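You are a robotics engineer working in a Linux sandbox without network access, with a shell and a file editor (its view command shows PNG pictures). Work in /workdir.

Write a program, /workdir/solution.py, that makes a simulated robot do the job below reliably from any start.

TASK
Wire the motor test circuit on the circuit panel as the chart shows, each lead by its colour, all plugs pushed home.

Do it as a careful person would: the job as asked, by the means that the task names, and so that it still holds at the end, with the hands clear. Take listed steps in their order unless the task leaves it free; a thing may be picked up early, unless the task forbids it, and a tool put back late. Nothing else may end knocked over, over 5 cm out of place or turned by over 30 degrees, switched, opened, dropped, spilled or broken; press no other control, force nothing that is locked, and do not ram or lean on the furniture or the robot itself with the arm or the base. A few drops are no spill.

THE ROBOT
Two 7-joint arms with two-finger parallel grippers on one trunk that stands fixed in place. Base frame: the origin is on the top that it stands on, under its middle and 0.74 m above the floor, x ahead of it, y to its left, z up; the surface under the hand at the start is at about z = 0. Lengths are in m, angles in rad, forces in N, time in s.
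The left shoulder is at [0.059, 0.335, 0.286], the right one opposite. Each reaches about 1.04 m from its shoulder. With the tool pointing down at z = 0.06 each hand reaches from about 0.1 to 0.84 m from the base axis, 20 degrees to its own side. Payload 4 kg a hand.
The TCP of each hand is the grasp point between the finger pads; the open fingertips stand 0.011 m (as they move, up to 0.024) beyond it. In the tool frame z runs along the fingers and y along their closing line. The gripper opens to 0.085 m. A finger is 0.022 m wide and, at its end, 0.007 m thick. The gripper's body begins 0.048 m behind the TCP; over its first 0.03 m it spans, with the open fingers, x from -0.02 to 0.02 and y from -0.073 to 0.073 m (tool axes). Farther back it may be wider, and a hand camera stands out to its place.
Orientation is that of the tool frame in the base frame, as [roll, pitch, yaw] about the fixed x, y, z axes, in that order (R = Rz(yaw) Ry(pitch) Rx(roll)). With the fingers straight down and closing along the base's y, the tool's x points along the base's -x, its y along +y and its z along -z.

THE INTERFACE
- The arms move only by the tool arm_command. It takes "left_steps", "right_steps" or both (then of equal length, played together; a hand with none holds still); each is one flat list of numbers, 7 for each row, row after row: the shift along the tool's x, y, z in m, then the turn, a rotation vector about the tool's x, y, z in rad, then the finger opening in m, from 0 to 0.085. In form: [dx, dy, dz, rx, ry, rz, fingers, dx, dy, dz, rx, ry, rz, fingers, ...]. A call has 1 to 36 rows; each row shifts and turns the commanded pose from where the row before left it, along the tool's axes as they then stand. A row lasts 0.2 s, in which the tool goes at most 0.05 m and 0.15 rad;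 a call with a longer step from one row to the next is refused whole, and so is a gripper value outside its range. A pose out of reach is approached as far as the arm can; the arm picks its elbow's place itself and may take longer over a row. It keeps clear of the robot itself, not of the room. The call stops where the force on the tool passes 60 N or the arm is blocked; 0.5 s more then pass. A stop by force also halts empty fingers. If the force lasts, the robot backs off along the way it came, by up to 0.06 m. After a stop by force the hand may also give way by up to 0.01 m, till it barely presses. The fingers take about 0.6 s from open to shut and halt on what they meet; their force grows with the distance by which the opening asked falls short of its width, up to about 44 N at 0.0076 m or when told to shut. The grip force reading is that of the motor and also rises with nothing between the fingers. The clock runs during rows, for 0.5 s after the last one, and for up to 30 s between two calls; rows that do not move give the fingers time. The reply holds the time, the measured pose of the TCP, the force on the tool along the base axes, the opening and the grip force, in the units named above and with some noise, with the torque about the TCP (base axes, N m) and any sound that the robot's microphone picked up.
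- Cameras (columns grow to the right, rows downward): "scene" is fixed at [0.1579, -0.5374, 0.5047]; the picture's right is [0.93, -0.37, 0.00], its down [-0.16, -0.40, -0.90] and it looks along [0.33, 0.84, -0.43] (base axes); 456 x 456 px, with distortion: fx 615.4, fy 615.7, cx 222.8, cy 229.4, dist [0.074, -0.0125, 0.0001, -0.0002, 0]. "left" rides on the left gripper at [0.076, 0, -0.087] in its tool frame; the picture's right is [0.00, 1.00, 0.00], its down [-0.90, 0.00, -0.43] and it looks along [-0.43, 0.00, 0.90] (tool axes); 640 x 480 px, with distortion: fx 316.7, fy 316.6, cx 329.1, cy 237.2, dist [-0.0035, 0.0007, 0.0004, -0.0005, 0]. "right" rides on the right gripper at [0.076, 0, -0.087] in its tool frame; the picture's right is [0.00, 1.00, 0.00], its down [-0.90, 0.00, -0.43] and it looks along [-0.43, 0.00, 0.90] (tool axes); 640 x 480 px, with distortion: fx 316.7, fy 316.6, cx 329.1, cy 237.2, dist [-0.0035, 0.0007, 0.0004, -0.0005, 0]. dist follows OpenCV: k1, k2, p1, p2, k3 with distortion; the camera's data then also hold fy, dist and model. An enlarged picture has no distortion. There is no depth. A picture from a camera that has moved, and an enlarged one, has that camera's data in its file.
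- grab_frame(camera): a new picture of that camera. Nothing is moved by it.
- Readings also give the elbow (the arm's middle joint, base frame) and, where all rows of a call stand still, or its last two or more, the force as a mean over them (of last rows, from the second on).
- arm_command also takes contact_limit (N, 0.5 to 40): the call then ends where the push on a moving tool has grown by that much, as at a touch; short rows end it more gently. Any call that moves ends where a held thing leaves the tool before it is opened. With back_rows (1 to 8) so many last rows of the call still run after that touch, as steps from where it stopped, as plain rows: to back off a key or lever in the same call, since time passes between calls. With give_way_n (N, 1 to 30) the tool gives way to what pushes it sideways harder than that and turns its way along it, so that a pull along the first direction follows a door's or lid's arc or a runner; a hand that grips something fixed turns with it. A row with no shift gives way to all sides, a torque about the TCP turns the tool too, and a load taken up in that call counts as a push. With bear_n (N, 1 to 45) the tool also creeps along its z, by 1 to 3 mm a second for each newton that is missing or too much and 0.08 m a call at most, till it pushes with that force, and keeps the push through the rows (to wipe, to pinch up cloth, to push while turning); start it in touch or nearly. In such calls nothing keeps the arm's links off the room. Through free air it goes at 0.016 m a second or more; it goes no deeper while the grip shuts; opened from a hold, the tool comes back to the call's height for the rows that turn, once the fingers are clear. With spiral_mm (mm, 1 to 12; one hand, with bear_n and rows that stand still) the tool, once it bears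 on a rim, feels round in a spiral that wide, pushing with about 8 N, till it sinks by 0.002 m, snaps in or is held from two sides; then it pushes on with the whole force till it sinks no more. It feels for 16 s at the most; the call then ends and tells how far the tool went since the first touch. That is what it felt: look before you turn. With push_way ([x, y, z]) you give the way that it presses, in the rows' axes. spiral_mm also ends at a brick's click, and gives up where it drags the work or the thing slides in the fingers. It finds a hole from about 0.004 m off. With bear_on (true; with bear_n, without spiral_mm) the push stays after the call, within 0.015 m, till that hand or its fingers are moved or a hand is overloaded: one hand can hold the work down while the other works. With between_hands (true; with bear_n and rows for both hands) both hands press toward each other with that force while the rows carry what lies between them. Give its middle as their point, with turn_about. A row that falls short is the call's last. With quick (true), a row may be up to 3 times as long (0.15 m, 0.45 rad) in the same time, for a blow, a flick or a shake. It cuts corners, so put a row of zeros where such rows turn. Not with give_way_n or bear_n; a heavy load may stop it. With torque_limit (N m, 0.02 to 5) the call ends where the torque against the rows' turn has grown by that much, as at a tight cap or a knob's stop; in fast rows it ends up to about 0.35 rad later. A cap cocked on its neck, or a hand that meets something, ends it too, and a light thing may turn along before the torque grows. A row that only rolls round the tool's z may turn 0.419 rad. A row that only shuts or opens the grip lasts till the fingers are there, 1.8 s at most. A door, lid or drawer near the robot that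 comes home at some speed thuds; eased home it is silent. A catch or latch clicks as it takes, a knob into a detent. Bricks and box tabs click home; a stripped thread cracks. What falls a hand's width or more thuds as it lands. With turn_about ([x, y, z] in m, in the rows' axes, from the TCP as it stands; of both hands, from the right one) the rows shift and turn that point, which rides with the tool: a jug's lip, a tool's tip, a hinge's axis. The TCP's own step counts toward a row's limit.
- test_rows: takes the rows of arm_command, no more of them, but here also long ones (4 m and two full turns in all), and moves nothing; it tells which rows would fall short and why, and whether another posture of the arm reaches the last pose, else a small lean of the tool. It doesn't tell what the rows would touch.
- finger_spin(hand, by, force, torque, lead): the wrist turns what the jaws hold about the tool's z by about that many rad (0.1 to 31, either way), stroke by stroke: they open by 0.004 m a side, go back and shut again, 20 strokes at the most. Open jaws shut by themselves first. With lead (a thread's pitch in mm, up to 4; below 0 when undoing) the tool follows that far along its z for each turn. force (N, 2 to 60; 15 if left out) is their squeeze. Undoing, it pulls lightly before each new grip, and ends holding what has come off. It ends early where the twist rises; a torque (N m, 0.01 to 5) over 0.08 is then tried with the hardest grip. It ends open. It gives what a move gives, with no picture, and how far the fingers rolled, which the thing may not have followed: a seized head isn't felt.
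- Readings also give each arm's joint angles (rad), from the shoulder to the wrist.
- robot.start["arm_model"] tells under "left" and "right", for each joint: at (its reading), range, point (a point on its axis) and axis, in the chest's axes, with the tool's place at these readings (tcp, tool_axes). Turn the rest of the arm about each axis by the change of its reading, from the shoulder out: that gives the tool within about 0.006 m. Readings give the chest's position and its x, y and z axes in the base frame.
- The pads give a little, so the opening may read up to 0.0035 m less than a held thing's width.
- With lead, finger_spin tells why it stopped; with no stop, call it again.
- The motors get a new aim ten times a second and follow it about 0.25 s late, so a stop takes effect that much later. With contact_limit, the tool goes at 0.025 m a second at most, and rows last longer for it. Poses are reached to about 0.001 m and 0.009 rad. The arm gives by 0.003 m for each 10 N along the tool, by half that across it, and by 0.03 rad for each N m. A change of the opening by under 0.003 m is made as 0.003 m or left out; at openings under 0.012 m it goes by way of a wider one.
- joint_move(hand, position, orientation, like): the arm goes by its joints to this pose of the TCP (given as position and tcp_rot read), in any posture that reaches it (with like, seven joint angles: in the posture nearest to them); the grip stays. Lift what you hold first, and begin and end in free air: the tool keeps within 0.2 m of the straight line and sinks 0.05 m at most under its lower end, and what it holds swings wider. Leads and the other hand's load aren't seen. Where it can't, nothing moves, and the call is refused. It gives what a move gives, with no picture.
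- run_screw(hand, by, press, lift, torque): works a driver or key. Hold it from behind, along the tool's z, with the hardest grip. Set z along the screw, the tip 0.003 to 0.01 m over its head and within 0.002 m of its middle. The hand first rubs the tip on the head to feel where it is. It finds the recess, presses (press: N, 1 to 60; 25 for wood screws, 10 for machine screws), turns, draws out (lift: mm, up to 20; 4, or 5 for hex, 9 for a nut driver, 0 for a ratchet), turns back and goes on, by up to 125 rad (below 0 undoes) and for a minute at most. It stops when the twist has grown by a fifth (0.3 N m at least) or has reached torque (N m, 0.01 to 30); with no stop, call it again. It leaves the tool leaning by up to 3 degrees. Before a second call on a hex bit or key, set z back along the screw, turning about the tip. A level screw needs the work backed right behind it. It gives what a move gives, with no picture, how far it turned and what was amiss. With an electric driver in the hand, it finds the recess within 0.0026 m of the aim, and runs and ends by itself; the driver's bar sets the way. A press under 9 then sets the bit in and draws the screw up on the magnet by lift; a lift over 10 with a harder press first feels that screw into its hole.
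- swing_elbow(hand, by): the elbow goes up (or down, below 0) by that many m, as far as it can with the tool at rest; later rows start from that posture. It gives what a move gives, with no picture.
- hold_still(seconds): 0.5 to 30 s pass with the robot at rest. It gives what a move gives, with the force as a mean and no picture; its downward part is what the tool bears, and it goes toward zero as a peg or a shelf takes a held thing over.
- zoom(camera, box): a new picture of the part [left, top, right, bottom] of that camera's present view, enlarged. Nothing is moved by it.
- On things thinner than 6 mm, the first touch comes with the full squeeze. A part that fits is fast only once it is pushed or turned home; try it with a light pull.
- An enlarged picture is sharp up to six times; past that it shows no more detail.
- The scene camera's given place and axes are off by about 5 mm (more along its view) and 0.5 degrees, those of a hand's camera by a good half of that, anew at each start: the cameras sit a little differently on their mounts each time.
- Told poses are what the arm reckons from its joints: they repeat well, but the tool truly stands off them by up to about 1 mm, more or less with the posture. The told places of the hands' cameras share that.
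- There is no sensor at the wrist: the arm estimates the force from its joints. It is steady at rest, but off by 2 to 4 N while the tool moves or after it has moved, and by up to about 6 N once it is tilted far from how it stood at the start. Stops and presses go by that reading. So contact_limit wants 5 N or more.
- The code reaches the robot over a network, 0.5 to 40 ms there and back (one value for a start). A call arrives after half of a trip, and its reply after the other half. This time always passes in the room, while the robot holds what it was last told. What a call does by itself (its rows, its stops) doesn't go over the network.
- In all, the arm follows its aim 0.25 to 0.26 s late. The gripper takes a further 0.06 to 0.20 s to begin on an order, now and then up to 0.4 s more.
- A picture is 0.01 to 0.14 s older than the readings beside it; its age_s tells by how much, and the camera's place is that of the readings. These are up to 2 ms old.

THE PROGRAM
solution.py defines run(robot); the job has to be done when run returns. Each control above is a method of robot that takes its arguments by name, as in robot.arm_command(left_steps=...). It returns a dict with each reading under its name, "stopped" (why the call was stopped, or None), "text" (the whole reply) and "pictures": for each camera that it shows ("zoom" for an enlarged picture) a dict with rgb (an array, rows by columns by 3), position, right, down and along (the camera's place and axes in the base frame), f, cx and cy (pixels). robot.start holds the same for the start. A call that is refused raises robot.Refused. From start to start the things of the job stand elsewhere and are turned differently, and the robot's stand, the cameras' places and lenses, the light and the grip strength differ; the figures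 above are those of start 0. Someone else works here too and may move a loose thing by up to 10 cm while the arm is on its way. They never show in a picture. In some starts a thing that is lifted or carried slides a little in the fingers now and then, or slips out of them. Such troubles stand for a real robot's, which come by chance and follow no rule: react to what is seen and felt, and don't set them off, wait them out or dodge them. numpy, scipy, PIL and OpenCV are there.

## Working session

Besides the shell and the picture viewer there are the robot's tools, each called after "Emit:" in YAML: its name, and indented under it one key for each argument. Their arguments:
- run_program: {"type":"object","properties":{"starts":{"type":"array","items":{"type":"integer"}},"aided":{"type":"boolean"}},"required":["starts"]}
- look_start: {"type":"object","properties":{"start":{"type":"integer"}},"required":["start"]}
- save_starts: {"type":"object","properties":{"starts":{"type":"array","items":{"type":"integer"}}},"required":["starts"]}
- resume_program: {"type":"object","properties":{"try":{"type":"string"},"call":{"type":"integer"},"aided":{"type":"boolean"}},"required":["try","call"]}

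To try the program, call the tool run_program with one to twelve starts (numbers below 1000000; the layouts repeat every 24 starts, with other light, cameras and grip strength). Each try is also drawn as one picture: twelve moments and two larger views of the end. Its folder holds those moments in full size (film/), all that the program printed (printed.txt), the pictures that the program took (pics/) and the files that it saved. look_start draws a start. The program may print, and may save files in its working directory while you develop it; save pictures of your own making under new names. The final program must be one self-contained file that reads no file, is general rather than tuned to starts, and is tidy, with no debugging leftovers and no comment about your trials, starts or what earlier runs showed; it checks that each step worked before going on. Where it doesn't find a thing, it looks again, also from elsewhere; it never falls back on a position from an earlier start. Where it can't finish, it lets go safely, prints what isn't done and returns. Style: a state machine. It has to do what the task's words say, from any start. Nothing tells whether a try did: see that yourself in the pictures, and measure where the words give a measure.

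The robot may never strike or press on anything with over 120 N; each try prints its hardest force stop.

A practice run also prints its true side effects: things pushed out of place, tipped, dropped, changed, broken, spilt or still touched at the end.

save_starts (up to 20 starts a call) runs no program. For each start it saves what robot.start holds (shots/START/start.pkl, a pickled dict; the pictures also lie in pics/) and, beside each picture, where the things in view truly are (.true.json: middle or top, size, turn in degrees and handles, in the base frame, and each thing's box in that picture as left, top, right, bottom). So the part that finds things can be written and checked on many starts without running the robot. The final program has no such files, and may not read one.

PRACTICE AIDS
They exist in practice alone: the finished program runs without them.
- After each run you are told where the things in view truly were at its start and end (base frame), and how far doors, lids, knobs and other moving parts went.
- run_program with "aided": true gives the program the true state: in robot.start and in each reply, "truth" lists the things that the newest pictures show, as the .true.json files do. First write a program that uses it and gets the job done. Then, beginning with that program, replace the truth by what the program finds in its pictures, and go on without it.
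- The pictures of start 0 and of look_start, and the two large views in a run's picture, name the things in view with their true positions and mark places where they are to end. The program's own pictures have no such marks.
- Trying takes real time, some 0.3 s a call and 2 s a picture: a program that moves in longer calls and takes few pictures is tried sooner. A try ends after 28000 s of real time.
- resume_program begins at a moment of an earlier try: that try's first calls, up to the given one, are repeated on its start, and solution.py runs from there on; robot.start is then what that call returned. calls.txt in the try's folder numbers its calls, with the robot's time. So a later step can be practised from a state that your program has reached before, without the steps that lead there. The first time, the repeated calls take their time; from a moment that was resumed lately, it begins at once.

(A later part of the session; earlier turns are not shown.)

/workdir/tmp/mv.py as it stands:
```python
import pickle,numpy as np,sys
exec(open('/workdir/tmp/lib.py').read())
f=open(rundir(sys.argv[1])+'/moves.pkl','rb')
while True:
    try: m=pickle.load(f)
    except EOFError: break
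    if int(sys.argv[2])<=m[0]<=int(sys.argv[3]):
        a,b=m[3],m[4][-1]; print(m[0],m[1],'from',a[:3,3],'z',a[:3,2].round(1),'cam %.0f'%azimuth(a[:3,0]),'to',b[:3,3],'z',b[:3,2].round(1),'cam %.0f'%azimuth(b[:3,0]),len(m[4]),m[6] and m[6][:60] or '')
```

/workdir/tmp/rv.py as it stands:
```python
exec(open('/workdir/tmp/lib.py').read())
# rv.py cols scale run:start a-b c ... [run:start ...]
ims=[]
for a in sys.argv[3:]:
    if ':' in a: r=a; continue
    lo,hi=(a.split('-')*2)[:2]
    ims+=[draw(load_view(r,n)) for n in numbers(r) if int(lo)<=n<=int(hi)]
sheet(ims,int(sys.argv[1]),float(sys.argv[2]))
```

Emit:
run_program:
  starts: [195,198,199,200,201,205,206,208,209,210,211,214]
  aided: true

```text
start 195: the program ran to its end; ended at 623 s after 400 calls; force stops 0; side effects: none; picture: runs/045_start195/film.png
truly, at the start (base frame, m): red patch lead middle [0.449, 0.609, 0.002]; red plug middle [0.342, 0.639, 0.006], turned -97.0 degrees; red plug middle [0.338, 0.606, 0.006], turned -97.0 degrees; yellow patch lead middle [0.377, 0.489, 0.002]; yellow plug middle [0.276, 0.534, 0.006], turned -105.0 degrees; yellow plug middle [0.268, 0.502, 0.006], turned -105.0 degrees; blue patch lead middle [0.409, 0.405, 0.002]; blue plug middle [0.307, 0.441, 0.006], turned -107.0 degrees; blue plug middle [0.297, 0.408, 0.006], turned -107.0 degrees; green patch lead middle [0.546, 0.402, 0.002]; green plug middle [0.443, 0.361, 0.006], turned -60.0 degrees; green plug middle [0.46, 0.332, 0.006], turned -60.0 degrees; circuit panel middle [0.327, 0.144, 0.028], turned -100.0 degrees; wiring chart middle [0.608, 0.099, 0.133], turned -92.0 degrees
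truly, at the end (base frame, m): red patch lead middle [0.415, 0.175, 0.101]; red plug middle [0.355, 0.122, 0.05], turned 90.0 degrees; red plug middle [0.375, 0.241, 0.05], turned -89.0 degrees; yellow patch lead middle [0.328, 0.203, 0.066]; yellow plug middle [0.27, 0.172, 0.05], turned 55.0 degrees; yellow plug middle [0.361, 0.156, 0.05], turned -50.0 degrees; blue patch lead middle [0.26, 0.141, 0.066]; blue plug middle [0.255, 0.087, 0.05], turned 53.0 degrees; blue plug middle [0.264, 0.138, 0.05], turned 34.0 degrees; green patch lead middle [0.336, 0.139, 0.081]; green plug middle [0.249, 0.053, 0.05], turned 165.0 degrees; green plug middle [0.369, 0.207, 0.05], turned -83.0 degrees; circuit panel middle [0.327, 0.144, 0.028], turned -100.0 degrees; teal t-shirt middle [0.332, -0.457, 0.044], its own corners (two of the hem, then the upper outer ends) [[0.324, -0.363, 0.004], [0.352, -0.468, 0.002], [0.204, -0.376, 0.012], [0.392, -0.388, 0.001]], the middle of its top edge [0.3, -0.568, 0.004], 12% lying open; wiring chart middle [0.608, 0.099, 0.133], turned -92.0 degrees
done: all plugs are home
t=623 calls=400

start 198: the program ran to its end; ended at 622 s after 371 calls; force stops 0; side effects: none; picture: runs/045_start198/film.png
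truly, at the start (base frame, m): red patch lead middle [0.323, 0.594, 0.002]; red plug middle [0.213, 0.592, 0.006], turned -80.0 degrees; red plug middle [0.218, 0.558, 0.006], turned -80.0 degrees; yellow patch lead middle [0.509, 0.604, 0.002]; yellow plug middle [0.402, 0.578, 0.006], turned -68.0 degrees; yellow plug middle [0.415, 0.547, 0.006], turned -68.0 degrees; blue patch lead middle [0.327, 0.446, 0.002]; blue plug middle [0.233, 0.504, 0.006], turned -113.0 degrees; blue plug middle [0.22, 0.473, 0.006], turned -113.0 degrees; green patch lead middle [0.532, 0.361, 0.002]; green plug middle [0.429, 0.402, 0.006], turned -103.0 degrees; green plug middle [0.421, 0.369, 0.006], turned -103.0 degrees; wiring chart middle [0.544, 0.105, 0.133], turned -91.0 degrees; circuit panel middle [0.268, 0.162, 0.028], turned -116.0 degrees
truly, at the end (base frame, m): red patch lead middle [0.367, 0.166, 0.079]; red plug middle [0.288, 0.134, 0.05], turned -176.0 degrees; red plug middle [0.34, 0.242, 0.05], turned -106.0 degrees; yellow patch lead middle [0.304, 0.233, 0.103]; yellow plug middle [0.22, 0.204, 0.05], turned -68.0 degrees; yellow plug middle [0.303, 0.164, 0.05], turned -77.0 degrees; blue patch lead middle [0.223, 0.109, 0.072]; blue plug middle [0.183, 0.126, 0.05], turned 61.0 degrees; blue plug middle [0.205, 0.173, 0.05], turned -45.0 degrees; green patch lead middle [0.249, 0.151, 0.13]; green plug middle [0.168, 0.096, 0.05], turned 164.0 degrees; green plug middle [0.325, 0.211, 0.05], turned -149.0 degrees; circuit panel middle [0.268, 0.162, 0.028], turned -116.0 degrees; teal t-shirt middle [0.282, -0.407, 0.044], its own corners (two of the hem, then the upper outer ends) [[0.274, -0.313, 0.004], [0.302, -0.417, 0.002], [0.154, -0.326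, 0.012], [0.342, -0.338, 0.001]], the middle of its top edge [0.25, -0.518, 0.004], 12% lying open; wiring chart middle [0.544, 0.105, 0.133], turned -91.0 degrees
done: all plugs are home
t=622 calls=371

start 199: the program ran to its end; ended at 709 s after 408 calls; force stops 0; side effects: none; picture: runs/045_start199/film.png
truly, at the start (base frame, m): red patch lead middle [0.362, 0.492, 0.005]; red plug middle [0.252, 0.489, 0.006], turned -79.0 degrees; red plug middle [0.259, 0.456, 0.006], turned -79.0 degrees; yellow patch lead middle [0.5, 0.539, 0.002]; yellow plug middle [0.391, 0.523, 0.006], turned -72.0 degrees; yellow plug middle [0.401, 0.49, 0.006], turned -72.0 degrees; blue patch lead middle [0.609, 0.419, 0.002]; blue plug middle [0.501, 0.442, 0.006], turned -93.0 degrees; blue plug middle [0.499, 0.408, 0.006], turned -93.0 degrees; green patch lead middle [0.36, 0.382, 0.002]; green plug middle [0.249, 0.389, 0.006], turned -85.0 degrees; green plug middle [0.252, 0.355, 0.006], turned -85.0 degrees; circuit panel middle [0.311, 0.161, 0.028], turned -78.0 degrees; wiring chart middle [0.59, 0.02, 0.133], turned -83.0 degrees
truly, at the end (base frame, m): red patch lead middle [0.333, 0.197, 0.063]; red plug middle [0.345, 0.151, 0.05], turned -51.0 degrees; red plug middle [0.32, 0.268, 0.05], turned -45.0 degrees; yellow patch lead middle [0.284, 0.235, 0.073]; yellow plug middle [0.248, 0.165, 0.05], turned -82.0 degrees; yellow plug middle [0.338, 0.184, 0.05], turned 26.0 degrees; blue patch lead middle [0.284, 0.091, 0.067]; blue plug middle [0.266, 0.081, 0.05], turned 92.0 degrees; blue plug middle [0.255, 0.132, 0.05], turned 62.0 degrees; green patch lead middle [0.299, 0.113, 0.077]; green plug middle [0.273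, 0.048, 0.05], turned -106.0 degrees; green plug middle [0.327, 0.235, 0.05], turned -140.0 degrees; circuit panel middle [0.311, 0.161, 0.028], turned -78.0 degrees; wiring chart middle [0.59, 0.02, 0.133], turned -83.0 degrees
done: all plugs are home
t=709 calls=408

start 200: the program ran to its end; ended at 656 s after 382 calls; force stops 0; side effects: none; picture: runs/045_start200/film.png
truly, at the start (base frame, m): red patch lead middle [0.514, 0.585, 0.002]; red plug middle [0.412, 0.626, 0.006], turned -103.0 degrees; red plug middle [0.404, 0.593, 0.006], turned -103.0 degrees; yellow patch lead middle [0.439, 0.468, 0.004]; yellow plug middle [0.356, 0.544, 0.006], turned -124.0 degrees; yellow plug middle [0.341, 0.515, 0.006], turned -126.0 degrees; blue patch lead middle [0.448, 0.509, 0.003]; blue plug middle [0.353, 0.458, 0.006], turned -50.0 degrees; blue plug middle [0.369, 0.429, 0.006], turned -53.0 degrees; green patch lead middle [0.365, 0.343, 0.002]; green plug middle [0.273, 0.406, 0.006], turned -116.0 degrees; green plug middle [0.258, 0.375, 0.006], turned -116.0 degrees; circuit panel middle [0.298, 0.164, 0.028], turned -100.0 degrees; wiring chart middle [0.607, 0.049, 0.133], turned -91.0 degrees
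truly, at the end (base frame, m): red patch lead middle [0.386, 0.194, 0.115]; red plug middle [0.326, 0.142, 0.05], turned -160.0 degrees; red plug middle [0.346, 0.261, 0.05], turned -87.0 degrees; yellow patch lead middle [0.314, 0.24, 0.073]; yellow plug middle [0.241, 0.191, 0.05], turned -56.0 degrees; yellow plug middle [0.331, 0.176, 0.05], turned -58.0 degrees; blue patch lead middle [0.242, 0.114, 0.074]; blue plug middle [0.226, 0.107, 0.05], turned 35.0 degrees; blue plug middle [0.235, 0.158, 0.05], turned 92.0 degrees; green patch lead middle [0.301, 0.127, 0.07]; green plug middle [0.22, 0.073, 0.05], turned -9.0 degrees; green plug middle [0.34, 0.227, 0.05], turned -90.0 degrees; circuit panel middle [0.298, 0.164, 0.028], turned -100.0 degrees; wiring chart middle [0.607, 0.049, 0.133], turned -91.0 degrees
done: all plugs are home
t=656 calls=382

start 201: the program ran to its end; ended at 800 s after 472 calls; force stops 0; side effects: none; picture: runs/045_start201/film.png
truly, at the start (base frame, m): red patch lead middle [0.387, 0.564, 0.007]; red plug middle [0.304, 0.635, 0.006], turned -121.0 degrees; red plug middle [0.286, 0.606, 0.006], turned -121.0 degrees; yellow patch lead middle [0.517, 0.645, 0.002]; yellow plug middle [0.408, 0.625, 0.006], turned -71.0 degrees; yellow plug middle [0.419, 0.593, 0.006], turned -71.0 degrees; blue patch lead middle [0.551, 0.529, 0.002]; blue plug middle [0.441, 0.545, 0.006], turned -90.0 degrees; blue plug middle [0.442, 0.511, 0.006], turned -90.0 degrees; green patch lead middle [0.388, 0.445, 0.002]; green plug middle [0.288, 0.492, 0.006], turned -106.0 degrees; green plug middle [0.278, 0.459, 0.006], turned -106.0 degrees; wiring chart middle [0.595, 0.142, 0.133], turned -86.0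 degrees; circuit panel middle [0.287, 0.231, 0.028], turned -79.0 degrees
truly, at the end (base frame, m): red patch lead middle [0.355, 0.289, 0.06]; red plug middle [0.32, 0.219, 0.05], turned -89.0 degrees; red plug middle [0.295, 0.336, 0.05], turned 10.0 degrees; yellow patch lead middle [0.259, 0.303, 0.068]; yellow plug middle [0.223, 0.233, 0.05], turned -82.0 degrees; yellow plug middle [0.313, 0.252, 0.05], turned -37.0 degrees; blue patch lead middle [0.246, 0.2, 0.079]; blue plug middle [0.241, 0.149, 0.05], turned -63.0 degrees; blue plug middle [0.23, 0.2, 0.05], turned 125.0 degrees; green patch lead middle [0.283, 0.182, 0.07]; green plug middle [0.248, 0.115, 0.05], turned 8.0 degrees; green plug middle [0.302, 0.303, 0.05], turned -68.0 degrees; circuit panel middle [0.286, 0.229, 0.028], turned -78.0 degrees; teal t-shirt middle [0.332, -0.357, 0.044], its own corners (two of the hem, then the upper outer ends) [[0.324, -0.263, 0.004], [0.352, -0.368, 0.002], [0.204, -0.276, 0.012], [0.392, -0.288, 0.001]], the middle of its top edge [0.3, -0.468, 0.004], 12% lying open; wiring chart middle [0.595, 0.142, 0.133], turned -86.0 degrees
insert: the red plug did not go into BATTERY +
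insert: the blue plug did not go into METER -
done: all plugs are home
t=800 calls=472

start 205: the program ran to its end; ended at 800 s after 482 calls; force stops 0; side effects: none; picture: runs/045_start205/film.png
truly, at the start (base frame, m): red patch lead middle [0.443, 0.606, 0.002]; red plug middle [0.344, 0.656, 0.006], turned -108.0 degrees; red plug middle [0.333, 0.624, 0.006], turned -108.0 degrees; yellow patch lead middle [0.364, 0.496, 0.002]; yellow plug middle [0.257, 0.508, 0.006], turned -86.0 degrees; yellow plug middle [0.259, 0.474, 0.006], turned -86.0 degrees; blue patch lead middle [0.551, 0.508, 0.002]; blue plug middle [0.442, 0.49, 0.006], turned -72.0 degrees; blue plug middle [0.453, 0.458, 0.006], turned -72.0 degrees; green patch lead middle [0.443, 0.428, 0.002]; green plug middle [0.335, 0.455, 0.006], turned -93.0 degrees; green plug middle [0.333, 0.422, 0.006], turned -93.0 degrees; wiring chart middle [0.55, 0.11, 0.133], turned -93.0 degrees; circuit panel middle [0.277, 0.194, 0.028], turned -70.0 degrees
truly, at the end (base frame, m): red patch lead middle [0.334, 0.248, 0.062]; red plug middle [0.312, 0.189, 0.05], turned 20.0 degrees; red plug middle [0.271, 0.301, 0.05], turned -53.0 degrees; yellow patch lead middle [0.277, 0.241, 0.072]; yellow plug middle [0.214, 0.189, 0.05], turned 85.0 degrees; yellow plug middle [0.3, 0.221, 0.05], turned -57.0 degrees; blue patch lead middle [0.203, 0.103, 0.053]; blue plug middle [0.225, 0.157, 0.05], turned 68.0 degrees; blue plug middle [0.243, 0.108, 0.05], turned -85.0 degrees; green patch lead middle [0.274, 0.196, 0.076]; green plug middle [0.255, 0.076, 0.05], turned -91.0 degrees; green plug middle [0.282, 0.27, 0.052], turned 6.0 degrees; circuit panel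 middle [0.277, 0.194, 0.028], turned -70.0 degrees; teal t-shirt middle [0.282, -0.407, 0.044], its own corners (two of the hem, then the upper outer ends) [[0.274, -0.313, 0.004], [0.302, -0.417, 0.002], [0.154, -0.326, 0.012], [0.342, -0.338, 0.001]], the middle of its top edge [0.25, -0.518, 0.004], 12% lying open; wiring chart middle [0.55, 0.11, 0.133], turned -93.0 degrees; calculator middle [0.57, -0.33, 0.01], turned -82.0 degrees
insert: the red plug did not go into SWITCH 2
done: all plugs are home
t=800 calls=482

start 206: the program ran to its end; ended at 893 s after 535 calls; force stops 0; side effects: none; picture: runs/045_start206/film.png
truly, at the start (base frame, m): red patch lead middle [0.37, 0.43, 0.002]; red plug middle [0.265, 0.464, 0.006], turned -99.0 degrees; red plug middle [0.259, 0.43, 0.006], turned -99.0 degrees; yellow patch lead middle [0.468, 0.485, 0.002]; yellow plug middle [0.367, 0.528, 0.006], turned -104.0 degrees; yellow plug middle [0.358, 0.495, 0.006], turned -104.0 degrees; blue patch lead middle [0.581, 0.365, 0.002]; blue plug middle [0.498, 0.438, 0.006], turned -122.0 degrees; blue plug middle [0.48, 0.409, 0.006], turned -122.0 degrees; green patch lead middle [0.45, 0.39, 0.006]; green plug middle [0.341, 0.4, 0.006], turned -86.0 degrees; green plug middle [0.343, 0.366, 0.006], turned -86.0 degrees; wiring chart middle [0.603, 0.069, 0.133], turned -90.0 degrees; circuit panel middle [0.32, 0.164, 0.028], turned -108.0 degrees
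truly, at the end (base frame, m): red patch lead middle [0.412, 0.182, 0.073]; red plug middle [0.344, 0.138, 0.05], turned -134.0 degrees; red plug middle [0.381, 0.252, 0.05], turned -93.0 degrees; yellow patch lead middle [0.34, 0.226, 0.064]; yellow plug middle [0.267, 0.199, 0.05], turned 110.0 degrees; yellow plug middle [0.354, 0.171, 0.05], turned -57.0 degrees; blue patch lead middle [0.268, 0.12, 0.065]; blue plug middle [0.256, 0.166, 0.05], turned 59.0 degrees; blue plug middle [0.24, 0.117, 0.05], turned -95.0 degrees; green patch lead middle [0.325, 0.166, 0.075]; green plug middle [0.23, 0.085, 0.05], turned -60.0 degrees; green plug middle [0.37, 0.219, 0.05], turned -97.0 degrees; circuit panel middle [0.32, 0.164, 0.028], turned -108.0 degrees; wiring chart middle [0.603, 0.069, 0.133], turned -90.0 degrees
pick: the left hand did not arrive (stopped in row 3 (left hand): the held thing left the tool; the commanded 
shove: the fingers did not shut on the green plug alone
done: all plugs are home
t=893 calls=535

start 208: the program ran to its end; ended at 1258 s after 674 calls; force stops 0; side effects: none; picture: runs/045_start208/film.png
truly, at the start (base frame, m): red patch lead middle [0.385, 0.592, 0.002]; red plug middle [0.291, 0.649, 0.006], turned -112.0 degrees; red plug middle [0.278, 0.617, 0.006], turned -112.0 degrees; yellow patch lead middle [0.334, 0.529, 0.002]; yellow plug middle [0.223, 0.521, 0.006], turned -77.0 degrees; yellow plug middle [0.231, 0.488, 0.006], turned -77.0 degrees; blue patch lead middle [0.334, 0.43, 0.002]; blue plug middle [0.227, 0.407, 0.006], turned -68.0 degrees; blue plug middle [0.239, 0.375, 0.006], turned -70.0 degrees; green patch lead middle [0.402, 0.41, 0.004]; green plug middle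 [0.297, 0.459, 0.006], turned -110.0 degrees; green plug middle [0.294, 0.414, 0.006], turned -106.0 degrees; wiring chart middle [0.545, 0.125, 0.133], turned -94.0 degrees; circuit panel middle [0.253, 0.178, 0.028], turned -76.0 degrees
truly, at the end (base frame, m): red patch lead middle [0.293, 0.215, 0.07]; red plug middle [0.285, 0.169, 0.05], turned -66.0 degrees; red plug middle [0.258, 0.286, 0.05], turned -61.0 degrees; yellow patch lead middle [0.245, 0.233, 0.068]; yellow plug middle [0.188, 0.181, 0.05], turned 111.0 degrees; yellow plug middle [0.277, 0.202, 0.05], turned -31.0 degrees; blue patch lead middle [0.23, 0.131, 0.069]; blue plug middle [0.208, 0.097, 0.05], turned -95.0 degrees; blue plug middle [0.196, 0.148, 0.05], turned -33.0 degrees; green patch lead middle [0.272, 0.155, 0.069]; green plug middle [0.216, 0.064, 0.05], turned -3.0 degrees; green plug middle [0.265, 0.253, 0.05], turned -25.0 degrees; circuit panel middle [0.251, 0.179, 0.028], turned -77.0 degrees; teal t-shirt middle [0.282, -0.407, 0.044], its own corners (two of the hem, then the upper outer ends) [[0.274, -0.313, 0.004], [0.302, -0.417, 0.002], [0.154, -0.326, 0.012], [0.342, -0.338, 0.001]], the middle of its top edge [0.25, -0.518, 0.004], 12% lying open; wiring chart middle [0.545, 0.125, 0.133], turned -94.0 degrees; calculator middle [0.57, -0.33, 0.01], turned -82.0 degrees
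approach: the way to the plug is not free
shove: the fingers did not shut on the green plug alone
approach: the green plug is not where it was seen
done: all plugs are home
t=1258 calls=674

start 209: the program ran to its end; ended at 648 s after 378 calls; force stops 0; side effects: none; picture: runs/045_start209/film.png
truly, at the start (base frame, m): red patch lead middle [0.282, 0.568, 0.002]; red plug middle [0.207, 0.649, 0.006], turned -128.0 degrees; yellow patch lead middle [0.474, 0.594, 0.002]; yellow plug middle [0.364, 0.585, 0.006], turned -76.0 degrees; yellow plug middle [0.372, 0.552, 0.006], turned -76.0 degrees; blue patch lead middle [0.547, 0.373, 0.002]; blue plug middle [0.437, 0.385, 0.006], turned -87.0 degrees; blue plug middle [0.438, 0.351, 0.006], turned -87.0 degrees; green patch lead middle [0.395, 0.427, 0.002]; green plug middle [0.287, 0.452, 0.006], turned -94.0 degrees; green plug middle [0.284, 0.418, 0.006], turned -94.0 degrees; wiring chart middle [0.56, 0.093, 0.133], turned -90.0 degrees; circuit panel middle [0.267, 0.176, 0.028], turned -92.0 degrees
truly, at the end (base frame, m): red patch lead middle [0.306, 0.199, 0.077]; red plug middle [0.298, 0.158, 0.05], turned -79.0 degrees; red plug middle [0.301, 0.278, 0.05], turned -82.0 degrees; yellow patch lead middle [0.275, 0.248, 0.077]; yellow plug middle [0.207, 0.195, 0.05], turned -151.0 degrees; yellow plug middle [0.299, 0.192, 0.05], turned -51.0 degrees; blue patch lead middle [0.15, 0.155, 0.085]; blue plug middle [0.204, 0.109, 0.05], turned -66.0 degrees; blue plug middle [0.206, 0.161, 0.05], turned 47.0 degrees; green patch lead middle [0.282, 0.143, 0.108]; green plug middle [0.203, 0.075, 0.05], turned -92.0 degrees; green plug middle [0.3, 0.244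, 0.05], turned -158.0 degrees; circuit panel middle [0.267, 0.176, 0.028], turned -92.0 degrees; teal t-shirt middle [0.282, -0.407, 0.044], its own corners (two of the hem, then the upper outer ends) [[0.274, -0.313, 0.004], [0.302, -0.417, 0.002], [0.154, -0.326, 0.012], [0.342, -0.338, 0.001]], the middle of its top edge [0.25, -0.518, 0.004], 12% lying open; wiring chart middle [0.56, 0.093, 0.133], turned -90.0 degrees; calculator middle [0.57, -0.33, 0.01], turned -82.0 degrees
done: all plugs are home
t=648 calls=378

start 210: the program ran to its end; ended at 631 s after 376 calls; force stops 0; side effects: none; picture: runs/045_start210/film.png
truly, at the start (base frame, m): red patch lead middle [0.367, 0.497, 0.002]; red plug middle [0.294, 0.58, 0.006], turned -130.0 degrees; red plug middle [0.272, 0.553, 0.006], turned -130.0 degrees; yellow patch lead middle [0.459, 0.496, 0.002]; yellow plug middle [0.376, 0.568, 0.006], turned -122.0 degrees; yellow plug middle [0.358, 0.54, 0.006], turned -122.0 degrees; blue patch lead middle [0.351, 0.416, 0.003]; blue plug middle [0.257, 0.471, 0.006], turned -111.0 degrees; blue plug middle [0.245, 0.439, 0.006], turned -111.0 degrees; green patch lead middle [0.453, 0.378, 0.002]; green plug middle [0.345, 0.403, 0.006], turned -95.0 degrees; green plug middle [0.342, 0.369, 0.006], turned -95.0 degrees; circuit panel middle [0.283, 0.167, 0.028], turned -106.0 degrees; wiring chart middle [0.604, 0.086, 0.133], turned -91.0 degrees
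truly, at the end (base frame, m): red patch lead middle [0.377, 0.188, 0.105]; red plug middle [0.308, 0.142, 0.05], turned -105.0 degrees; red plug middle [0.342, 0.257, 0.05], turned -66.0 degrees; yellow patch lead middle [0.303, 0.218, 0.076]; yellow plug middle [0.229, 0.201, 0.05], turned 74.0 degrees; yellow plug middle [0.317, 0.175, 0.05], turned -60.0 degrees; blue patch lead middle [0.23, 0.201, 0.078]; blue plug middle [0.205, 0.119, 0.05], turned -44.0 degrees; blue plug middle [0.219, 0.168, 0.05], turned -47.0 degrees; green patch lead middle [0.288, 0.168, 0.085]; green plug middle [0.195, 0.086, 0.05], turned -168.0 degrees; green plug middle [0.332, 0.225, 0.05], turned -61.0 degrees; circuit panel middle [0.283, 0.167, 0.028], turned -106.0 degrees; wiring chart middle [0.604, 0.086, 0.133], turned -91.0 degrees
done: all plugs are home
t=631 calls=376

start 211: the program ran to its end; ended at 662 s after 396 calls; force stops 0; side effects: none; picture: runs/045_start211/film.png
truly, at the start (base frame, m): red patch lead middle [0.441, 0.608, 0.002]; red plug middle [0.331, 0.612, 0.006], turned -84.0 degrees; red plug middle [0.335, 0.579, 0.006], turned -84.0 degrees; yellow patch lead middle [0.367, 0.501, 0.003]; yellow plug middle [0.261, 0.536, 0.005], turned -103.0 degrees; yellow plug middle [0.264, 0.523, 0.005], turned -108.0 degrees; blue patch lead middle [0.327, 0.453, 0.005]; blue plug middle [0.243, 0.402, 0.006], turned 111.0 degrees; blue plug middle [0.245, 0.373, 0.005], turned 138.0 degrees; green patch lead middle [0.469, 0.341, 0.002]; green plug middle [0.369, 0.387, 0.006], turned -108.0 degrees; green plug middle [0.358, 0.355, 0.006], turned -108.0 degrees; circuit panel middle [0.326, 0.169, 0.028], turned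 -103.0 degrees; wiring chart middle [0.599, 0.098, 0.133], turned -89.0 degrees
truly, at the end (base frame, m): red patch lead middle [0.417, 0.196, 0.093]; red plug middle [0.353, 0.145, 0.05], turned -171.0 degrees; red plug middle [0.379, 0.262, 0.05], turned -90.0 degrees; yellow patch lead middle [0.36, 0.219, 0.079]; yellow plug middle [0.36, 0.178, 0.05], turned -53.0 degrees; yellow plug middle [0.27, 0.199, 0.05], turned 37.0 degrees; blue patch lead middle [0.285, 0.106, 0.067]; blue plug middle [0.251, 0.115, 0.05], turned -56.0 degrees; blue plug middle [0.263, 0.166, 0.05], turned 122.0 degrees; green patch lead middle [0.33, 0.137, 0.117]; green plug middle [0.244, 0.082, 0.05], turned -99.0 degrees; green plug middle [0.372, 0.229, 0.05], turned -146.0 degrees; circuit panel middle [0.326, 0.169, 0.028], turned -103.0 degrees; teal t-shirt middle [0.332, -0.457, 0.044], its own corners (two of the hem, then the upper outer ends) [[0.324, -0.363, 0.004], [0.352, -0.468, 0.002], [0.204, -0.376, 0.012], [0.392, -0.388, 0.001]], the middle of its top edge [0.3, -0.568, 0.004], 12% lying open; wiring chart middle [0.599, 0.098, 0.133], turned -89.0 degrees
done: all plugs are home
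t=662 calls=396

start 214: the program ran to its end; ended at 618 s after 370 calls; force stops 0; side effects: none; picture: runs/045_start214/film.png
truly, at the start (base frame, m): red patch lead middle [0.402, 0.633, 0.002]; red plug middle [0.3, 0.657, 0.006], turned -107.0 degrees; red plug middle [0.29, 0.624, 0.006], turned -107.0 degrees; yellow patch lead middle [0.574, 0.606, 0.002]; yellow plug middle [0.464, 0.614, 0.006], turned -85.0 degrees; yellow plug middle [0.466, 0.58, 0.006], turned -85.0 degrees; blue patch lead middle [0.377, 0.466, 0.002]; blue plug middle [0.268, 0.449, 0.006], turned -72.0 degrees; blue plug middle [0.278, 0.416, 0.006], turned -72.0 degrees; green patch lead middle [0.483, 0.544, 0.002]; green plug middle [0.375, 0.514, 0.006], turned -57.0 degrees; green plug middle [0.394, 0.484, 0.006], turned -55.0 degrees; wiring chart middle [0.61, 0.119, 0.133], turned -90.0 degrees; circuit panel middle [0.312, 0.204, 0.028], turned -102.0 degrees
truly, at the end (base frame, m): red patch lead middle [0.407, 0.225, 0.091]; red plug middle [0.339, 0.181, 0.05], turned -162.0 degrees; red plug middle [0.363, 0.298, 0.05], turned -91.0 degrees; yellow patch lead middle [0.332, 0.279, 0.088]; yellow plug middle [0.256, 0.233, 0.05], turned -112.0 degrees; yellow plug middle [0.346, 0.214, 0.05], turned -53.0 degrees; blue patch lead middle [0.199, 0.195, 0.062]; blue plug middle [0.238, 0.149, 0.05], turned 97.0 degrees; blue plug middle [0.249, 0.199, 0.05], turned 40.0 degrees; green patch lead middle [0.312, 0.197, 0.071]; green plug middle [0.231, 0.115, 0.05], turned 132.0 degrees; green plug middle [0.356, 0.265, 0.05], turned -88.0 degrees; teal t-shirt middle [0.332, -0.357, 0.044], its own corners (two of the hem, then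 the upper outer ends) [[0.324, -0.263, 0.004], [0.352, -0.368, 0.002], [0.204, -0.276, 0.012], [0.392, -0.288, 0.001]], the middle of its top edge [0.3, -0.468, 0.004], 12% lying open; circuit panel middle [0.312, 0.204, 0.028], turned -102.0 degrees; wiring chart middle [0.61, 0.119, 0.133], turned -90.0 degrees; calculator middle [0.62, -0.28, 0.01], turned -82.0 degrees
done: all plugs are home
t=618 calls=370
```

```bash
cd /workdir; cat tmp/lg.sh; cat tmp/t91.py | head -40; W=170 tmp/lg.sh 045:205 | tail -45
```

```text
#!/bin/bash
# lg.sh run:start [from to]
d=/workdir/runs/${1%%:*}_start${1##*:}
awk -v a=${2:-0} -v b=${3:-99999} '/^[A-Z_]+ #/{n=substr($2,2)+0} n>=a&&n<=b' $d/log.txt | sed -e 's/arm_command: stopped in row [0-9]* (\(.\)[a-z]* hand): /\1:/; s/the [a-z]* tool went since the first touch: //; s/it sank and bears again[^[]*/sank /; s/the force on the tool changed */touch /; s/  */ /g' | grep -v "^ part \|touch \[\]$\|^ panel \[\|feel True\|plug is in\|make room\|>> chart" | sed -e 's/held \[[^]]*\] ang \([0-9-]*\) moved \[[^]]*\] /held a\1 d/; s/ w 1[01]\.[0-9]//; s/ tilt [0-9\/]*//; s/probe [^ ]* [^ ]* /p/; s/ F \[[^]]*\]//; s/#[0-9]* arm_command: \[.heard: snap.\]/snap/; s/#[0-9]* .:sank .*snap.*/snap/; s/meet \[[^]]*\]/meet/; s/ {.*}//; s/array//' | awk '/^[A-Z_]+ #/{printf "\n%s", $1 $2; next}{printf " |%s", $0}' | grep -v "^PICK#[0-9]* *|* *$\|^LET_STAND#[0-9]*$\|^RECOVER#[0-9]*$" | cut -c1-${W:-420}; echo
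exec(open('/workdir/tmp/lib.py').read())
for d in sorted(glob.glob('/workdir/runs/03[1248]_start*')+glob.glob('/workdir/runs/04*_start*')):
    r=os.path.basename(d).replace('_start',':'); log=open(d+'/log.txt').read().split('\n'); V=numbers(r); out=[]
    for i,l in enumerate(log):
        m=re.match(r'>> (\w+) plug is in (.*)',l)
        if not m: continue
        n=int(re.search(r'#(\d+)',log[i-1]).group(1)); h=[x for x in log[i-6:i] if 'home True' in x]
        if not h: continue
        h=h[-1]; lev=h.split()[2]; hh=float(h.split(']')[0].split()[-1].strip('['))
        s=load_state(r,n)['job']['room'].socket(m.group(2)); z=None
        for k in V:
            if k<=n+2: continue
            T=[t for t in pickle.load(open(f'{d}/view_{k}.pkl','rb'))['truth'] or [] if t['name']==m.group(1)+' plug' and np.linalg.norm(np.array(t['centre'][:2])-s[:2])<0.008]
            if T: z=T[0]['centre'][2]; break
        out.append('%s/%.1f/%s'%(lev[1],hh,'?' if z is None else '%.1f'%(z*1000-50)))
    print(r,' '.join(out))
READ#19
WATCH#25 | yellow SWITCH 1 [0.25 0.473 0.006] az -174 el 0 m 0.57 ('left', 1, 10, 0, 0, 0.007) True
APPROACH#30 | [0.25 0.474 0.006] az -175 el 0 m 0.55 err [ 0.7 0.5 -0.5]
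HAND_OVER#36 | meet (0, 20) | held a78 d2 m 0.51 err [ 0.8 -0.6 0.2]
INSERT#46 | held a17 d2 m 0.50 err [1. 0.7 0.3] | p12.6 | sleeve None #56 | snap | home True n1 [0.7 0. 0. ]
WATCH#61 | yellow METER + [0.304 0.449 0.005] az 116 el -10 m 0.56 ('left', 1, -20, 0, 0, 0.022) False
APPROACH#66 | [0.305 0.449 0.005] az 116 el -14 m 0.55 err [0.6 0.6 0.4]
LAY_DOWN#72
WATCH#77 | panel? [277.2 194.6] -70.0 | yellow METER + [0.386 0.374 0.006] az 91 el 0 m 0.60 ('left', 1, 0, 0, 0, 0.007) True
APPROACH#83 | [0.386 0.375 0.006] az 90 el 0 m 0.59 err [ 1. 0.2 -0.5]
HAND_OVER#89 | meet (0, 20) | held a87 d3 m 0.59 err [ 1.1 -1.1 -0. ]
INSERT#98 | wind 147 | held a19 d1 m 0.75 err [ 0.4 -1.1 1.3] | p12.5 | sleeve None #108 | snap | home True n2 [ 0.4 1.3 -1.9]
WATCH#115 | blue METER - [0.434 0.488 0.006] az -160 el 0 m 0.61 ('left', 1, 0, 0, 0, 0.007) True
APPROACH#121 | [0.433 0.487 0.006] az -161 el 0 m 0.57 err [ 0.4 0.6 -0.5]
HAND_OVER#127 | meet (0, 20) | held a90 d0 m 0.55 err [ 1.2 -0.8 0.1]
INSERT#136 | held a20 d0 m 0.50 err [-1.2 0.6 1.5] | p12.6 | sleeve None #146 | snap | home True n3 [-0.7 0.3 -3.1]
WATCH#154 | panel? [276.5 194.7] -70.0 | blue MOTOR + [0.364 0.339 0.012] az 66 el -46 m 0.37 ('left', 1, 10, 0, 0, 0.007) True
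APPROACH#165 | again 3 None | again 2 0.8 | [0.365 0.34 0.01 ] az 72 el -37 m 0.80 err [0.9 1.8 0.6]
HAND_OVER#174 | meet (0, 20) | held a83 d3 m 0.75 err [ 1.2 -0.3 0.2] | meet (0, 20) | held a84 d1 m 0.70 err [ 0.8 -0.4 0. ]
INSERT#189 | wind 81 | held a22 d2 m 0.67 err [-0.7 -0.4 0.1] | p12.6 | sleeve None #199 | snap | home True n1 [-0.2 0.2 0.6]
WATCH#205 | panel? [276.6 194.2] -70.0 | red BATTERY + [0.324 0.627 0.006] az 162 el 0 m 0.68 ('left', 1, 0, 0, 0, 0.007) True
APPROACH#211 | [0.325 0.628 0.006] az 162 el 0 m 0.62 err [ 1. 1.1 -0.5]
HAND_OVER#217 | meet (0, 20) | held a88 d2 m 0.45 err [ 1. -0.8 0.3]
INSERT#227 | held a24 d4 m 0.48 err [0.4 1.2 0.1] | p15.5 | p12.4 | sleeve None #241 | snap | home True n2 [ 1.6 0.1 -2.8]
WATCH#248 | panel? [276.9 194.8] -70.0 | red SWITCH 2 [0.411 0.456 0.006] az 87 el -15 m 0.59 ('left', 1, 10, 0, 0, 0.007) True
APPROACH#254 | [0.411 0.456 0.006] az 87 el -16 m 0.56 err [ 0.9 0. -0.1]
HAND_OVER#260 | meet (0, 20) | held a81 d1 m 0.47 err [ 0.7 -0.7 0.8]
INSERT#270 | wind 0 | held a17 d3 m 0.52 err [ 0.5 -1.5 1.5] | p15.8 | p15.9 | p15.4 | p14.9 | p14.5 | p14.0 | sleeve None #295 | home False n3 [-3.1 5.9 0.9] | wind 0 | 
LAY_DOWN#328
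WATCH#334 | panel? [276.5 194.5] -70.0 | red SWITCH 2 [0.396 0.396 0.006] az -35 el -10 m 0.44 ('left', 1, 10, 0, 0, 0.007) True
APPROACH#341 | [0.396 0.394 0.006] az -35 el -7 m 0.43 err [ 0.8 -0.1 1.1]
HAND_OVER#347 | meet (0, 20) | held a81 d1 m 0.66 err [ 1.1 -0.7 0.4]
INSERT#357 | wind 28 | held not seen | wind 28 | held a33 d13 m 0.47 err [ 0.5 3.3 -1.4] | p12.2 | sleeve None #372 | snap | home True n3 [ 1.2 4.1 -1.1]
WATCH#380 | green BATTERY - [0.322 0.423 0.006] az 172 el 0 m 0.60 ('left', -1, 0, 0, 0, 0.007) True
APPROACH#386 | [0.321 0.422 0.006] az 172 el 0 m 0.58 err [ 0.9 0.4 -0.5]
HAND_OVER#392 | meet (60, 20) | held a-91 d0 m 0.59 err [-0.3 -1.9 -0.5]
INSERT#403 | held a20 d0 m 0.63 err [0.4 0. 0.6] | p12.4 | sleeve None #413 | snap | home True n3 [ 0.6 0.4 -0.8]
WATCH#421 | green MOTOR - [0.363 0.415 0.006] az 44 el -15 m 0.57 ('left', 1, 10, 0, 0, 0.007) True
APPROACH#426 | [0.364 0.414 0.005] az 44 el -13 m 0.51 err [ 0.1 -1. -0.6]
HAND_OVER#432 | meet (0, 20) | held a79 d1 m 0.74 err [ 0.4 -0.3 -0.2]
INSERT#441 | wind 101 | held a16 d1 m 0.58 err [-1.1 0.2 0.1] | p12.4 | sleeve None #451 | snap | home True n2 [-0.7 0.3 -1.6]
WATCH#457 | green MOTOR - [0.364 0.414 0.005] az 44 el -13 m 0.51 ('left', 1, 10, 0, 0, 0.007) True
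INSPECT#457 | stands yellow 1.5/0.78 | stands yellow 2.0/0.70 | stands blue 1.0/0.77 | stands blue 8.0/0.44 | stands red -1.5/0.75 | stands red 1.0/0.65 | stands green 3.
WATCH#480 | green MOTOR - [0.364 0.414 0.005] az 44 el -13 m 0.51 ('left', 1, 10, 0, 0, 0.007) True |>> done: all plugs are home
```

```bash
cd /workdir; grep -n -B22 "did not go into" runs/045_start201/log.txt | cut -c1-170; grep -n -B22 "did not go into" runs/045_start205/log.txt | cut -c1-170
```

```text
1-SURVEY #0 t=0
2-SEEK_CHART #4 t=3
3-CALIBRATE #6 t=8
4-   make room right
5-   cal rms 0.035 [12, 11, 12, 11, 12, 11]
6-   walls 0.715 0.788
7-READ #19 t=35
8->> chart: red BATTERY + to SWITCH 2; yellow SWITCH 1 to METER +; green BATTERY - to MOTOR -; blue METER - to MOTOR +
9-WATCH #21 t=40
10-   panel [287.9 230.8] -78.6
11-   red BATTERY + [0.279 0.611 0.006] az 149 el 0 m 0.63 ('left', 1, 0, 0, 0, 0.007) True {'r': 2, 'y': 2, 'g': 2, 'b': 2}
12-APPROACH #29 t=60
13-   [0.279 0.61  0.006] az 149 el 0 m 0.55 err [ 1.1 -0.6 -0.5] tilt 0/90
14-PICK #31 t=66
15-   w 10.9
16-HAND_OVER #35 t=76
17-   meet [0.4   0.496 0.186] (0, 20)
18-   held [-3.6 19.1] ang 89 moved [ 0.3 -0.7] 1 m 0.74 w 10.9 err [-1.6 -0.3  0.7] tilt 25/66
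19-INSERT #45 t=91
20-   make room left
21:>> insert: the red plug did not go into BATTERY +
--
73-   w 10.9
74-HAND_OVER #141 t=272
75-   meet [0.36  0.455 0.187] (0, 20)
76-   held [-4.3 19.7] ang 89 moved [-0.7 -0.4] 1 m 0.52 w 10.9 err [-0.9 -0.6  0.6] tilt 26/65
77-INSERT #151 t=287
78-   panel [286.  230.6] -78.6
79-   held [ 4.8 35.2] ang 21 moved [ 1.3 -0.8] 1 m 0.57 w 10.9 err [-0.4 -0.2  1.3] tilt 88/1
80-   probe 0.3 -0.0 13.1
81-   feel True cam -33
82-   sleeve None #160
83-   home False n3 [-0.8  0.8 -4.7] F [3.1 7.6 1.8]
84-   panel [285.3 229. ] -78.1
85-   held not seen
86-   panel [285.1 229.1] -78.1
87-   held not seen
88-   panel [285.2 229.1] -78.1
89-   held not seen
90-   panel [285.4 229.4] -78.1
91-   held not seen
92-   panel [285.1 229.4] -78.1
93-   held not seen
94-   cpu 6
95:>> insert: the blue plug did not go into METER -
148-   probe -2.2 1.0 14.5
149-   probe -0.2 1.4 14.0
150-   feel True cam -70
151-   sleeve None #295
152-   home False n3 [-3.1  5.9  0.9] F [-1.   1.9  1.6]
153-   wind 0
154-   panel [276.4 194.3] -70.0
155-   held not seen
156-   wind 0
157-   panel [276.4 194.3] -70.0
158-   held not seen
159-   wind 0
160-   panel [276.5 194.4] -70.0
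161-   held not seen
162-   wind 0
163-   panel [276.6 194.4] -70.1
164-   held not seen
165-   wind 0
166-   panel [276.5 194.6] -70.0
167-   held not seen
168-   wind 0
169-   cpu 7
170:>> insert: the red plug did not go into SWITCH 2
```

```bash
cd /workdir; tail -32 runs/045_start205/log.txt | cut -c1-200; sed -i 's/glob.glob(.\/workdir\/runs\/03\[1248\]_start\*.)+glob.glob(.\/workdir\/runs\/04\*_start\*.)/glob.glob("\/workdir\/runs\/"+sys.argv[1]+"_start*")/' tmp/t91.py; sed -i '1a import sys' tmp/t91.py; python tmp/t91.py 045; python tmp/t91.py 040; cat tmp/t75.py
```

```text
   feel True cam 5
   sleeve None #451
  #453 arm_command:  ['heard: snap']
   home True n2 [-0.7  0.3 -1.6] F [-1.2  4.3  1.8]
LET_STAND #454 t=767
>> green plug is in MOTOR -
WATCH #457 t=772
   green MOTOR - [0.364 0.414 0.005] az 44 el -13 m 0.51 ('left', 1, 10, 0, 0, 0.007) True {'g': 1}
INSPECT #457 t=772
   make room left
   panel [277.  195.2] -70.0
   stands yellow 1.5/0.78
   stands yellow 2.0/0.70
   stands blue 1.0/0.77
   stands blue 8.0/0.44
   stands red -1.5/0.75
   stands red 1.0/0.65
   stands green 3.0/0.65
   stands green 1.0/0.80
   make room right
   panel [277.  194.5] -70.0
   stands yellow 3.0/0.62
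   stands yellow 2.5/0.76
   stands blue 1.5/0.44
   stands blue 2.5/0.48
   stands red 9.0/0.44
   stands red 1.0/0.65
   stands green 7.5/0.57
   stands green 0.5/0.48
WATCH #480 t=797
   green MOTOR - [0.364 0.414 0.005] az 44 el -13 m 0.51 ('left', 1, 10, 0, 0, 0.007) True {'g': 1}
>> done: all plugs are home
045:195 2/-1.2/0.0 3/-3.8/0.0 2/-1.7/0.0 2/-1.8/0.0 2/-2.3/0.0 3/-2.2/0.0 2/-4.0/0.0 2/-2.2/0.0
045:198 2/-1.9/0.0 3/-3.9/0.0 2/-0.7/0.0 2/-1.8/0.0 3/-2.8/0.0 2/-1.2/0.0 2/-0.5/0.0 3/-4.9/0.0
045:199 3/1.6/0.0 3/-0.6/0.0 2/-0.2/0.0 2/-0.3/0.0 4/1.6/0.0 3/-0.7/0.0 3/0.5/0.0 1/0.2/0.0
045:200 2/-0.8/0.0 2/0.2/0.0 3/-8.6/0.0 2/0.2/0.0 2/-0.6/0.0 3/-1.7/0.0 4/-0.9/0.0 2/0.0/0.0
045:201 2/0.0/0.0 2/0.7/0.0 4/-0.3/0.0 4/1.3/0.0 2/-0.0/0.0 3/-3.4/0.0 2/0.4/0.0 4/1.5/0.0
045:205 1/0.0/0.0 2/-1.9/0.0 3/-3.1/0.0 1/0.6/0.0 2/-2.8/0.0 3/-1.1/0.0 3/-0.8/2.0 2/-1.6/0.0
045:206 2/0.1/0.0 2/0.1/0.0 2/-1.5/0.0 4/1.5/0.0 4/1.3/0.0 3/1.4/0.0 2/0.5/0.0 5/0.8/0.0
045:208 4/0.9/0.0 2/0.4/74.0 2/0.3/0.0 2/-0.0/0.0 2/0.6/0.0 2/0.5/0.0 2/0.7/0.0 2/0.2/0.0 2/0.7/0.0 3/-0.1/0.0
045:209 1/0.3/0.0 2/-1.9/0.0 2/0.3/0.0 2/-0.3/0.0 2/-0.6/0.0 2/-0.1/0.0 2/-2.2/0.0 3/-3.3/0.0
045:210 1/0.5/0.0 3/1.3/0.0 2/0.3/0.0 1/0.0/0.0 3/0.8/0.0 4/0.7/0.0 2/0.7/0.0 4/0.7/0.0
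045:211 4/1.5/0.0 4/1.5/0.0 2/0.7/0.0 4/0.8/0.0 4/0.6/0.0 4/1.3/0.0 4/1.1/0.0 4/1.3/0.0
045:214 3/0.0/0.0 2/0.5/0.0 2/0.1/0.0 1/0.5/0.0 3/-2.8/0.0 2/-0.2/0.0 3/-3.8/0.0 3/0.3/0.0
040:168 2/-3.0/0.0 2/-3.0/0.0 2/-4.9/0.0 2/-2.2/0.0 2/-1.8/0.0 2/-1.2/0.0 2/-0.8/0.0 2/-1.7/0.0
040:169 2/-0.2/0.0 3/-3.0/0.0 2/0.0/0.0 2/-0.5/0.0 3/-2.8/0.0 2/-0.7/0.0 2/0.6/0.0 2/2.6/2.0
040:170 2/0.7/0.0 2/1.6/0.0 2/0.3/0.0 2/0.8/0.0 2/0.2/0.0 2/1.1/0.0 2/0.9/0.0 2/1.2/0.0
040:172 2/0.5/0.0 2/0.9/0.0 3/0.7/0.0 2/1.8/1.0 2/1.9/1.0 2/0.2/0.0 2/0.9/0.0 2/1.3/0.0 2/0.8/0.0 2/1.4/0.0
040:173 3/0.6/0.0 2/0.8/0.0 2/0.4/0.0 2/0.0/0.0 2/0.7/0.0 2/0.8/0.0 2/0.8/0.0 2/0.7/0.0
040:178 3/-2.6/0.0 2/-0.6/0.0 1/1.6/0.0 2/0.1/0.0 2/-0.5/0.0 2/0.0/0.0 2/-1.1/0.0 4/-6.3/2.0
040:179 2/1.1/0.0 2/1.0/0.0 1/1.8/1.0 2/-0.4/0.0 2/-1.5/0.0 2/-0.8/0.0
040:180 2/1.1/0.0 1/1.8/1.0 1/0.9/0.0 2/0.5/0.0 2/0.4/0.0 3/-0.1/0.0 2/0.5/0.0 2/0.4/0.0 2/1.3/0.0
040:183 1/0.9/0.0 1/1.3/0.0 3/-2.3/0.0 3/-0.0/0.0 1/0.9/0.0 2/0.7/0.0 1/0.8/0.0 2/0.9/0.0
040:188 2/1.9/0.0 1/0.9/0.0 4/-1.1/0.0 1/1.3/0.0 2/0.5/0.0 2/0.9/0.0 2/1.8/0.0 1/1.7/0.0
040:189 2/1.2/0.0 2/0.9/0.0 2/0.3/0.0 1/0.8/0.0 2/0.4/0.0 3/0.6/0.0 2/-0.0/0.0 2/1.1/0.0
040:191 2/-2.9/0.0 1/1.1/0.0 1/2.1/0.0 2/-2.8/0.0 1/1.1/0.0 2/-3.0/0.0 1/1.5/0.0 2/-4.1/0.0
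exec(open('/workdir/tmp/lib.py').read())
r=sys.argv[1]
for n in numbers(r):
    if int(sys.argv[2])<=n<=int(sys.argv[3]):
        v=pickle.load(open(f'{rundir(r)}/view_{n}.pkl','rb'))
        print(n,v['hand'][0],[(t['name'][:8],np.round(t['centre'],3).tolist()) for t in v['truth'] or [] if t['name'].startswith(sys.argv[4]+' plug') or t['name'].startswith('circ')])
```

```bash
cd /workdir; python tmp/t75.py 045:205 403 480 green | cut -c1-200 | head -30; sed -n '/INSERT #403/,/WATCH #421/p' runs/045_start205/log.txt; python tmp/rv.py 3 0.7 045:205 405-414; python tmp/mv.py 045:205 411 421 | cut -c1-220
```

```text
405 r [('green pl', [0.357, 0.408, 0.009]), ('green pl', [0.28, 0.27, 0.123]), ('circuit ', [0.277, 0.194, 0.028])]
407 r [('green pl', [0.357, 0.408, 0.009]), ('green pl', [0.28, 0.27, 0.123]), ('circuit ', [0.277, 0.194, 0.028])]
408 l [('green pl', [0.357, 0.408, 0.009]), ('green pl', [0.28, 0.27, 0.123]), ('circuit ', [0.277, 0.194, 0.028])]
412 l [('green pl', [0.358, 0.408, 0.008]), ('green pl', [0.283, 0.27, 0.062]), ('circuit ', [0.277, 0.194, 0.028])]
413 r [('green pl', [0.358, 0.408, 0.008]), ('green pl', [0.283, 0.27, 0.062]), ('circuit ', [0.277, 0.194, 0.028])]
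424 l [('green pl', [0.357, 0.409, 0.008]), ('green pl', [0.282, 0.27, 0.052]), ('circuit ', [0.277, 0.194, 0.028])]
425 l [('green pl', [0.357, 0.409, 0.008]), ('green pl', [0.282, 0.27, 0.052]), ('circuit ', [0.277, 0.194, 0.028])]
426 r [('green pl', [0.357, 0.409, 0.008]), ('green pl', [0.282, 0.27, 0.052]), ('circuit ', [0.277, 0.194, 0.028])]
428 l [('green pl', [0.357, 0.409, 0.008]), ('green pl', [0.282, 0.27, 0.052]), ('circuit ', [0.277, 0.194, 0.028])]
435 r [('green pl', [0.36, 0.394, 0.174]), ('green pl', [0.282, 0.27, 0.052]), ('circuit ', [0.277, 0.194, 0.028])]
436 l [('green pl', [0.36, 0.394, 0.174]), ('green pl', [0.282, 0.27, 0.052]), ('circuit ', [0.277, 0.194, 0.028])]
443 r [('green pl', [0.258, 0.076, 0.126]), ('green pl', [0.282, 0.27, 0.052]), ('circuit ', [0.277, 0.194, 0.028])]
445 r [('green pl', [0.258, 0.076, 0.126]), ('green pl', [0.282, 0.27, 0.052]), ('circuit ', [0.277, 0.194, 0.028])]
446 l [('green pl', [0.258, 0.076, 0.126]), ('green pl', [0.282, 0.27, 0.052]), ('circuit ', [0.277, 0.194, 0.028])]
450 l [('green pl', [0.255, 0.076, 0.061]), ('green pl', [0.282, 0.27, 0.052]), ('circuit ', [0.277, 0.194, 0.028])]
451 r [('green pl', [0.255, 0.076, 0.061]), ('green pl', [0.282, 0.27, 0.052]), ('circuit ', [0.277, 0.194, 0.028])]
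460 r [('green pl', [0.255, 0.076, 0.05]), ('green pl', [0.282, 0.27, 0.052]), ('circuit ', [0.277, 0.194, 0.028])]
461 r [('green pl', [0.255, 0.076, 0.05]), ('green pl', [0.282, 0.27, 0.052]), ('circuit ', [0.277, 0.194, 0.028])]
462 r [('green pl', [0.255, 0.076, 0.05]), ('green pl', [0.282, 0.27, 0.052]), ('circuit ', [0.277, 0.194, 0.028])]
463 r [('green pl', [0.255, 0.076, 0.05]), ('green pl', [0.282, 0.27, 0.052]), ('circuit ', [0.277, 0.194, 0.028])]
464 r [('green pl', [0.255, 0.076, 0.05]), ('green pl', [0.282, 0.27, 0.052]), ('circuit ', [0.277, 0.194, 0.028])]
465 r [('green pl', [0.255, 0.076, 0.05]), ('green pl', [0.282, 0.27, 0.052]), ('circuit ', [0.277, 0.194, 0.028])]
466 r [('green pl', [0.255, 0.076, 0.05]), ('green pl', [0.282, 0.27, 0.052]), ('circuit ', [0.277, 0.194, 0.028])]
467 r [('green pl', [0.255, 0.076, 0.05]), ('green pl', [0.282, 0.27, 0.052]), ('circuit ', [0.277, 0.194, 0.028])]
468 r [('green pl', [0.255, 0.076, 0.05]), ('green pl', [0.282, 0.27, 0.052]), ('circuit ', [0.277, 0.194, 0.028])]
472 l [('green pl', [0.255, 0.076, 0.05]), ('green pl', [0.282, 0.27, 0.052]), ('circuit ', [0.277, 0.194, 0.028])]
473 l [('green pl', [0.255, 0.076, 0.05]), ('green pl', [0.282, 0.27, 0.052]), ('circuit ', [0.277, 0.194, 0.028])]
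474 l [('green pl', [0.255, 0.076, 0.05]), ('green pl', [0.282, 0.27, 0.052]), ('circuit ', [0.277, 0.194, 0.028])]
475 l [('green pl', [0.255, 0.076, 0.05]), ('green pl', [0.282, 0.27, 0.052]), ('circuit ', [0.277, 0.194, 0.028])]
476 l [('green pl', [0.255, 0.076, 0.05]), ('green pl', [0.282, 0.27, 0.052]), ('circuit ', [0.277, 0.194, 0.028])]
INSERT #403 t=681
   panel [277.5 194.6] -70.1
   held [ 6.1 34.8] ang 20 moved [ 2.4 -0.2] 0 m 0.63 w 11.0 err [0.4 0.  0.6] tilt 90/1
   probe -0.1 0.2 12.4
   feel True cam -145
   sleeve None #413
  #416 arm_command:  ['heard: snap']
   home True n3 [ 0.6  0.4 -0.8] F [3.1 9.5 2.2]
LET_STAND #417 t=705
>> green plug is in BATTERY -
WATCH #421 t=712
411 right from [0.278 0.266 0.095] z [ 0.3  0.2 -0.9] cam -145 to [0.278 0.266 0.086] z [ 0.3  0.2 -0.9] cam -145 6 
419 right from [0.277 0.266 0.074] z [ 0.3  0.2 -0.9] cam -145 to [0.237 0.239 0.16 ] z [ 0.3  0.2 -0.9] cam -145 8 
```

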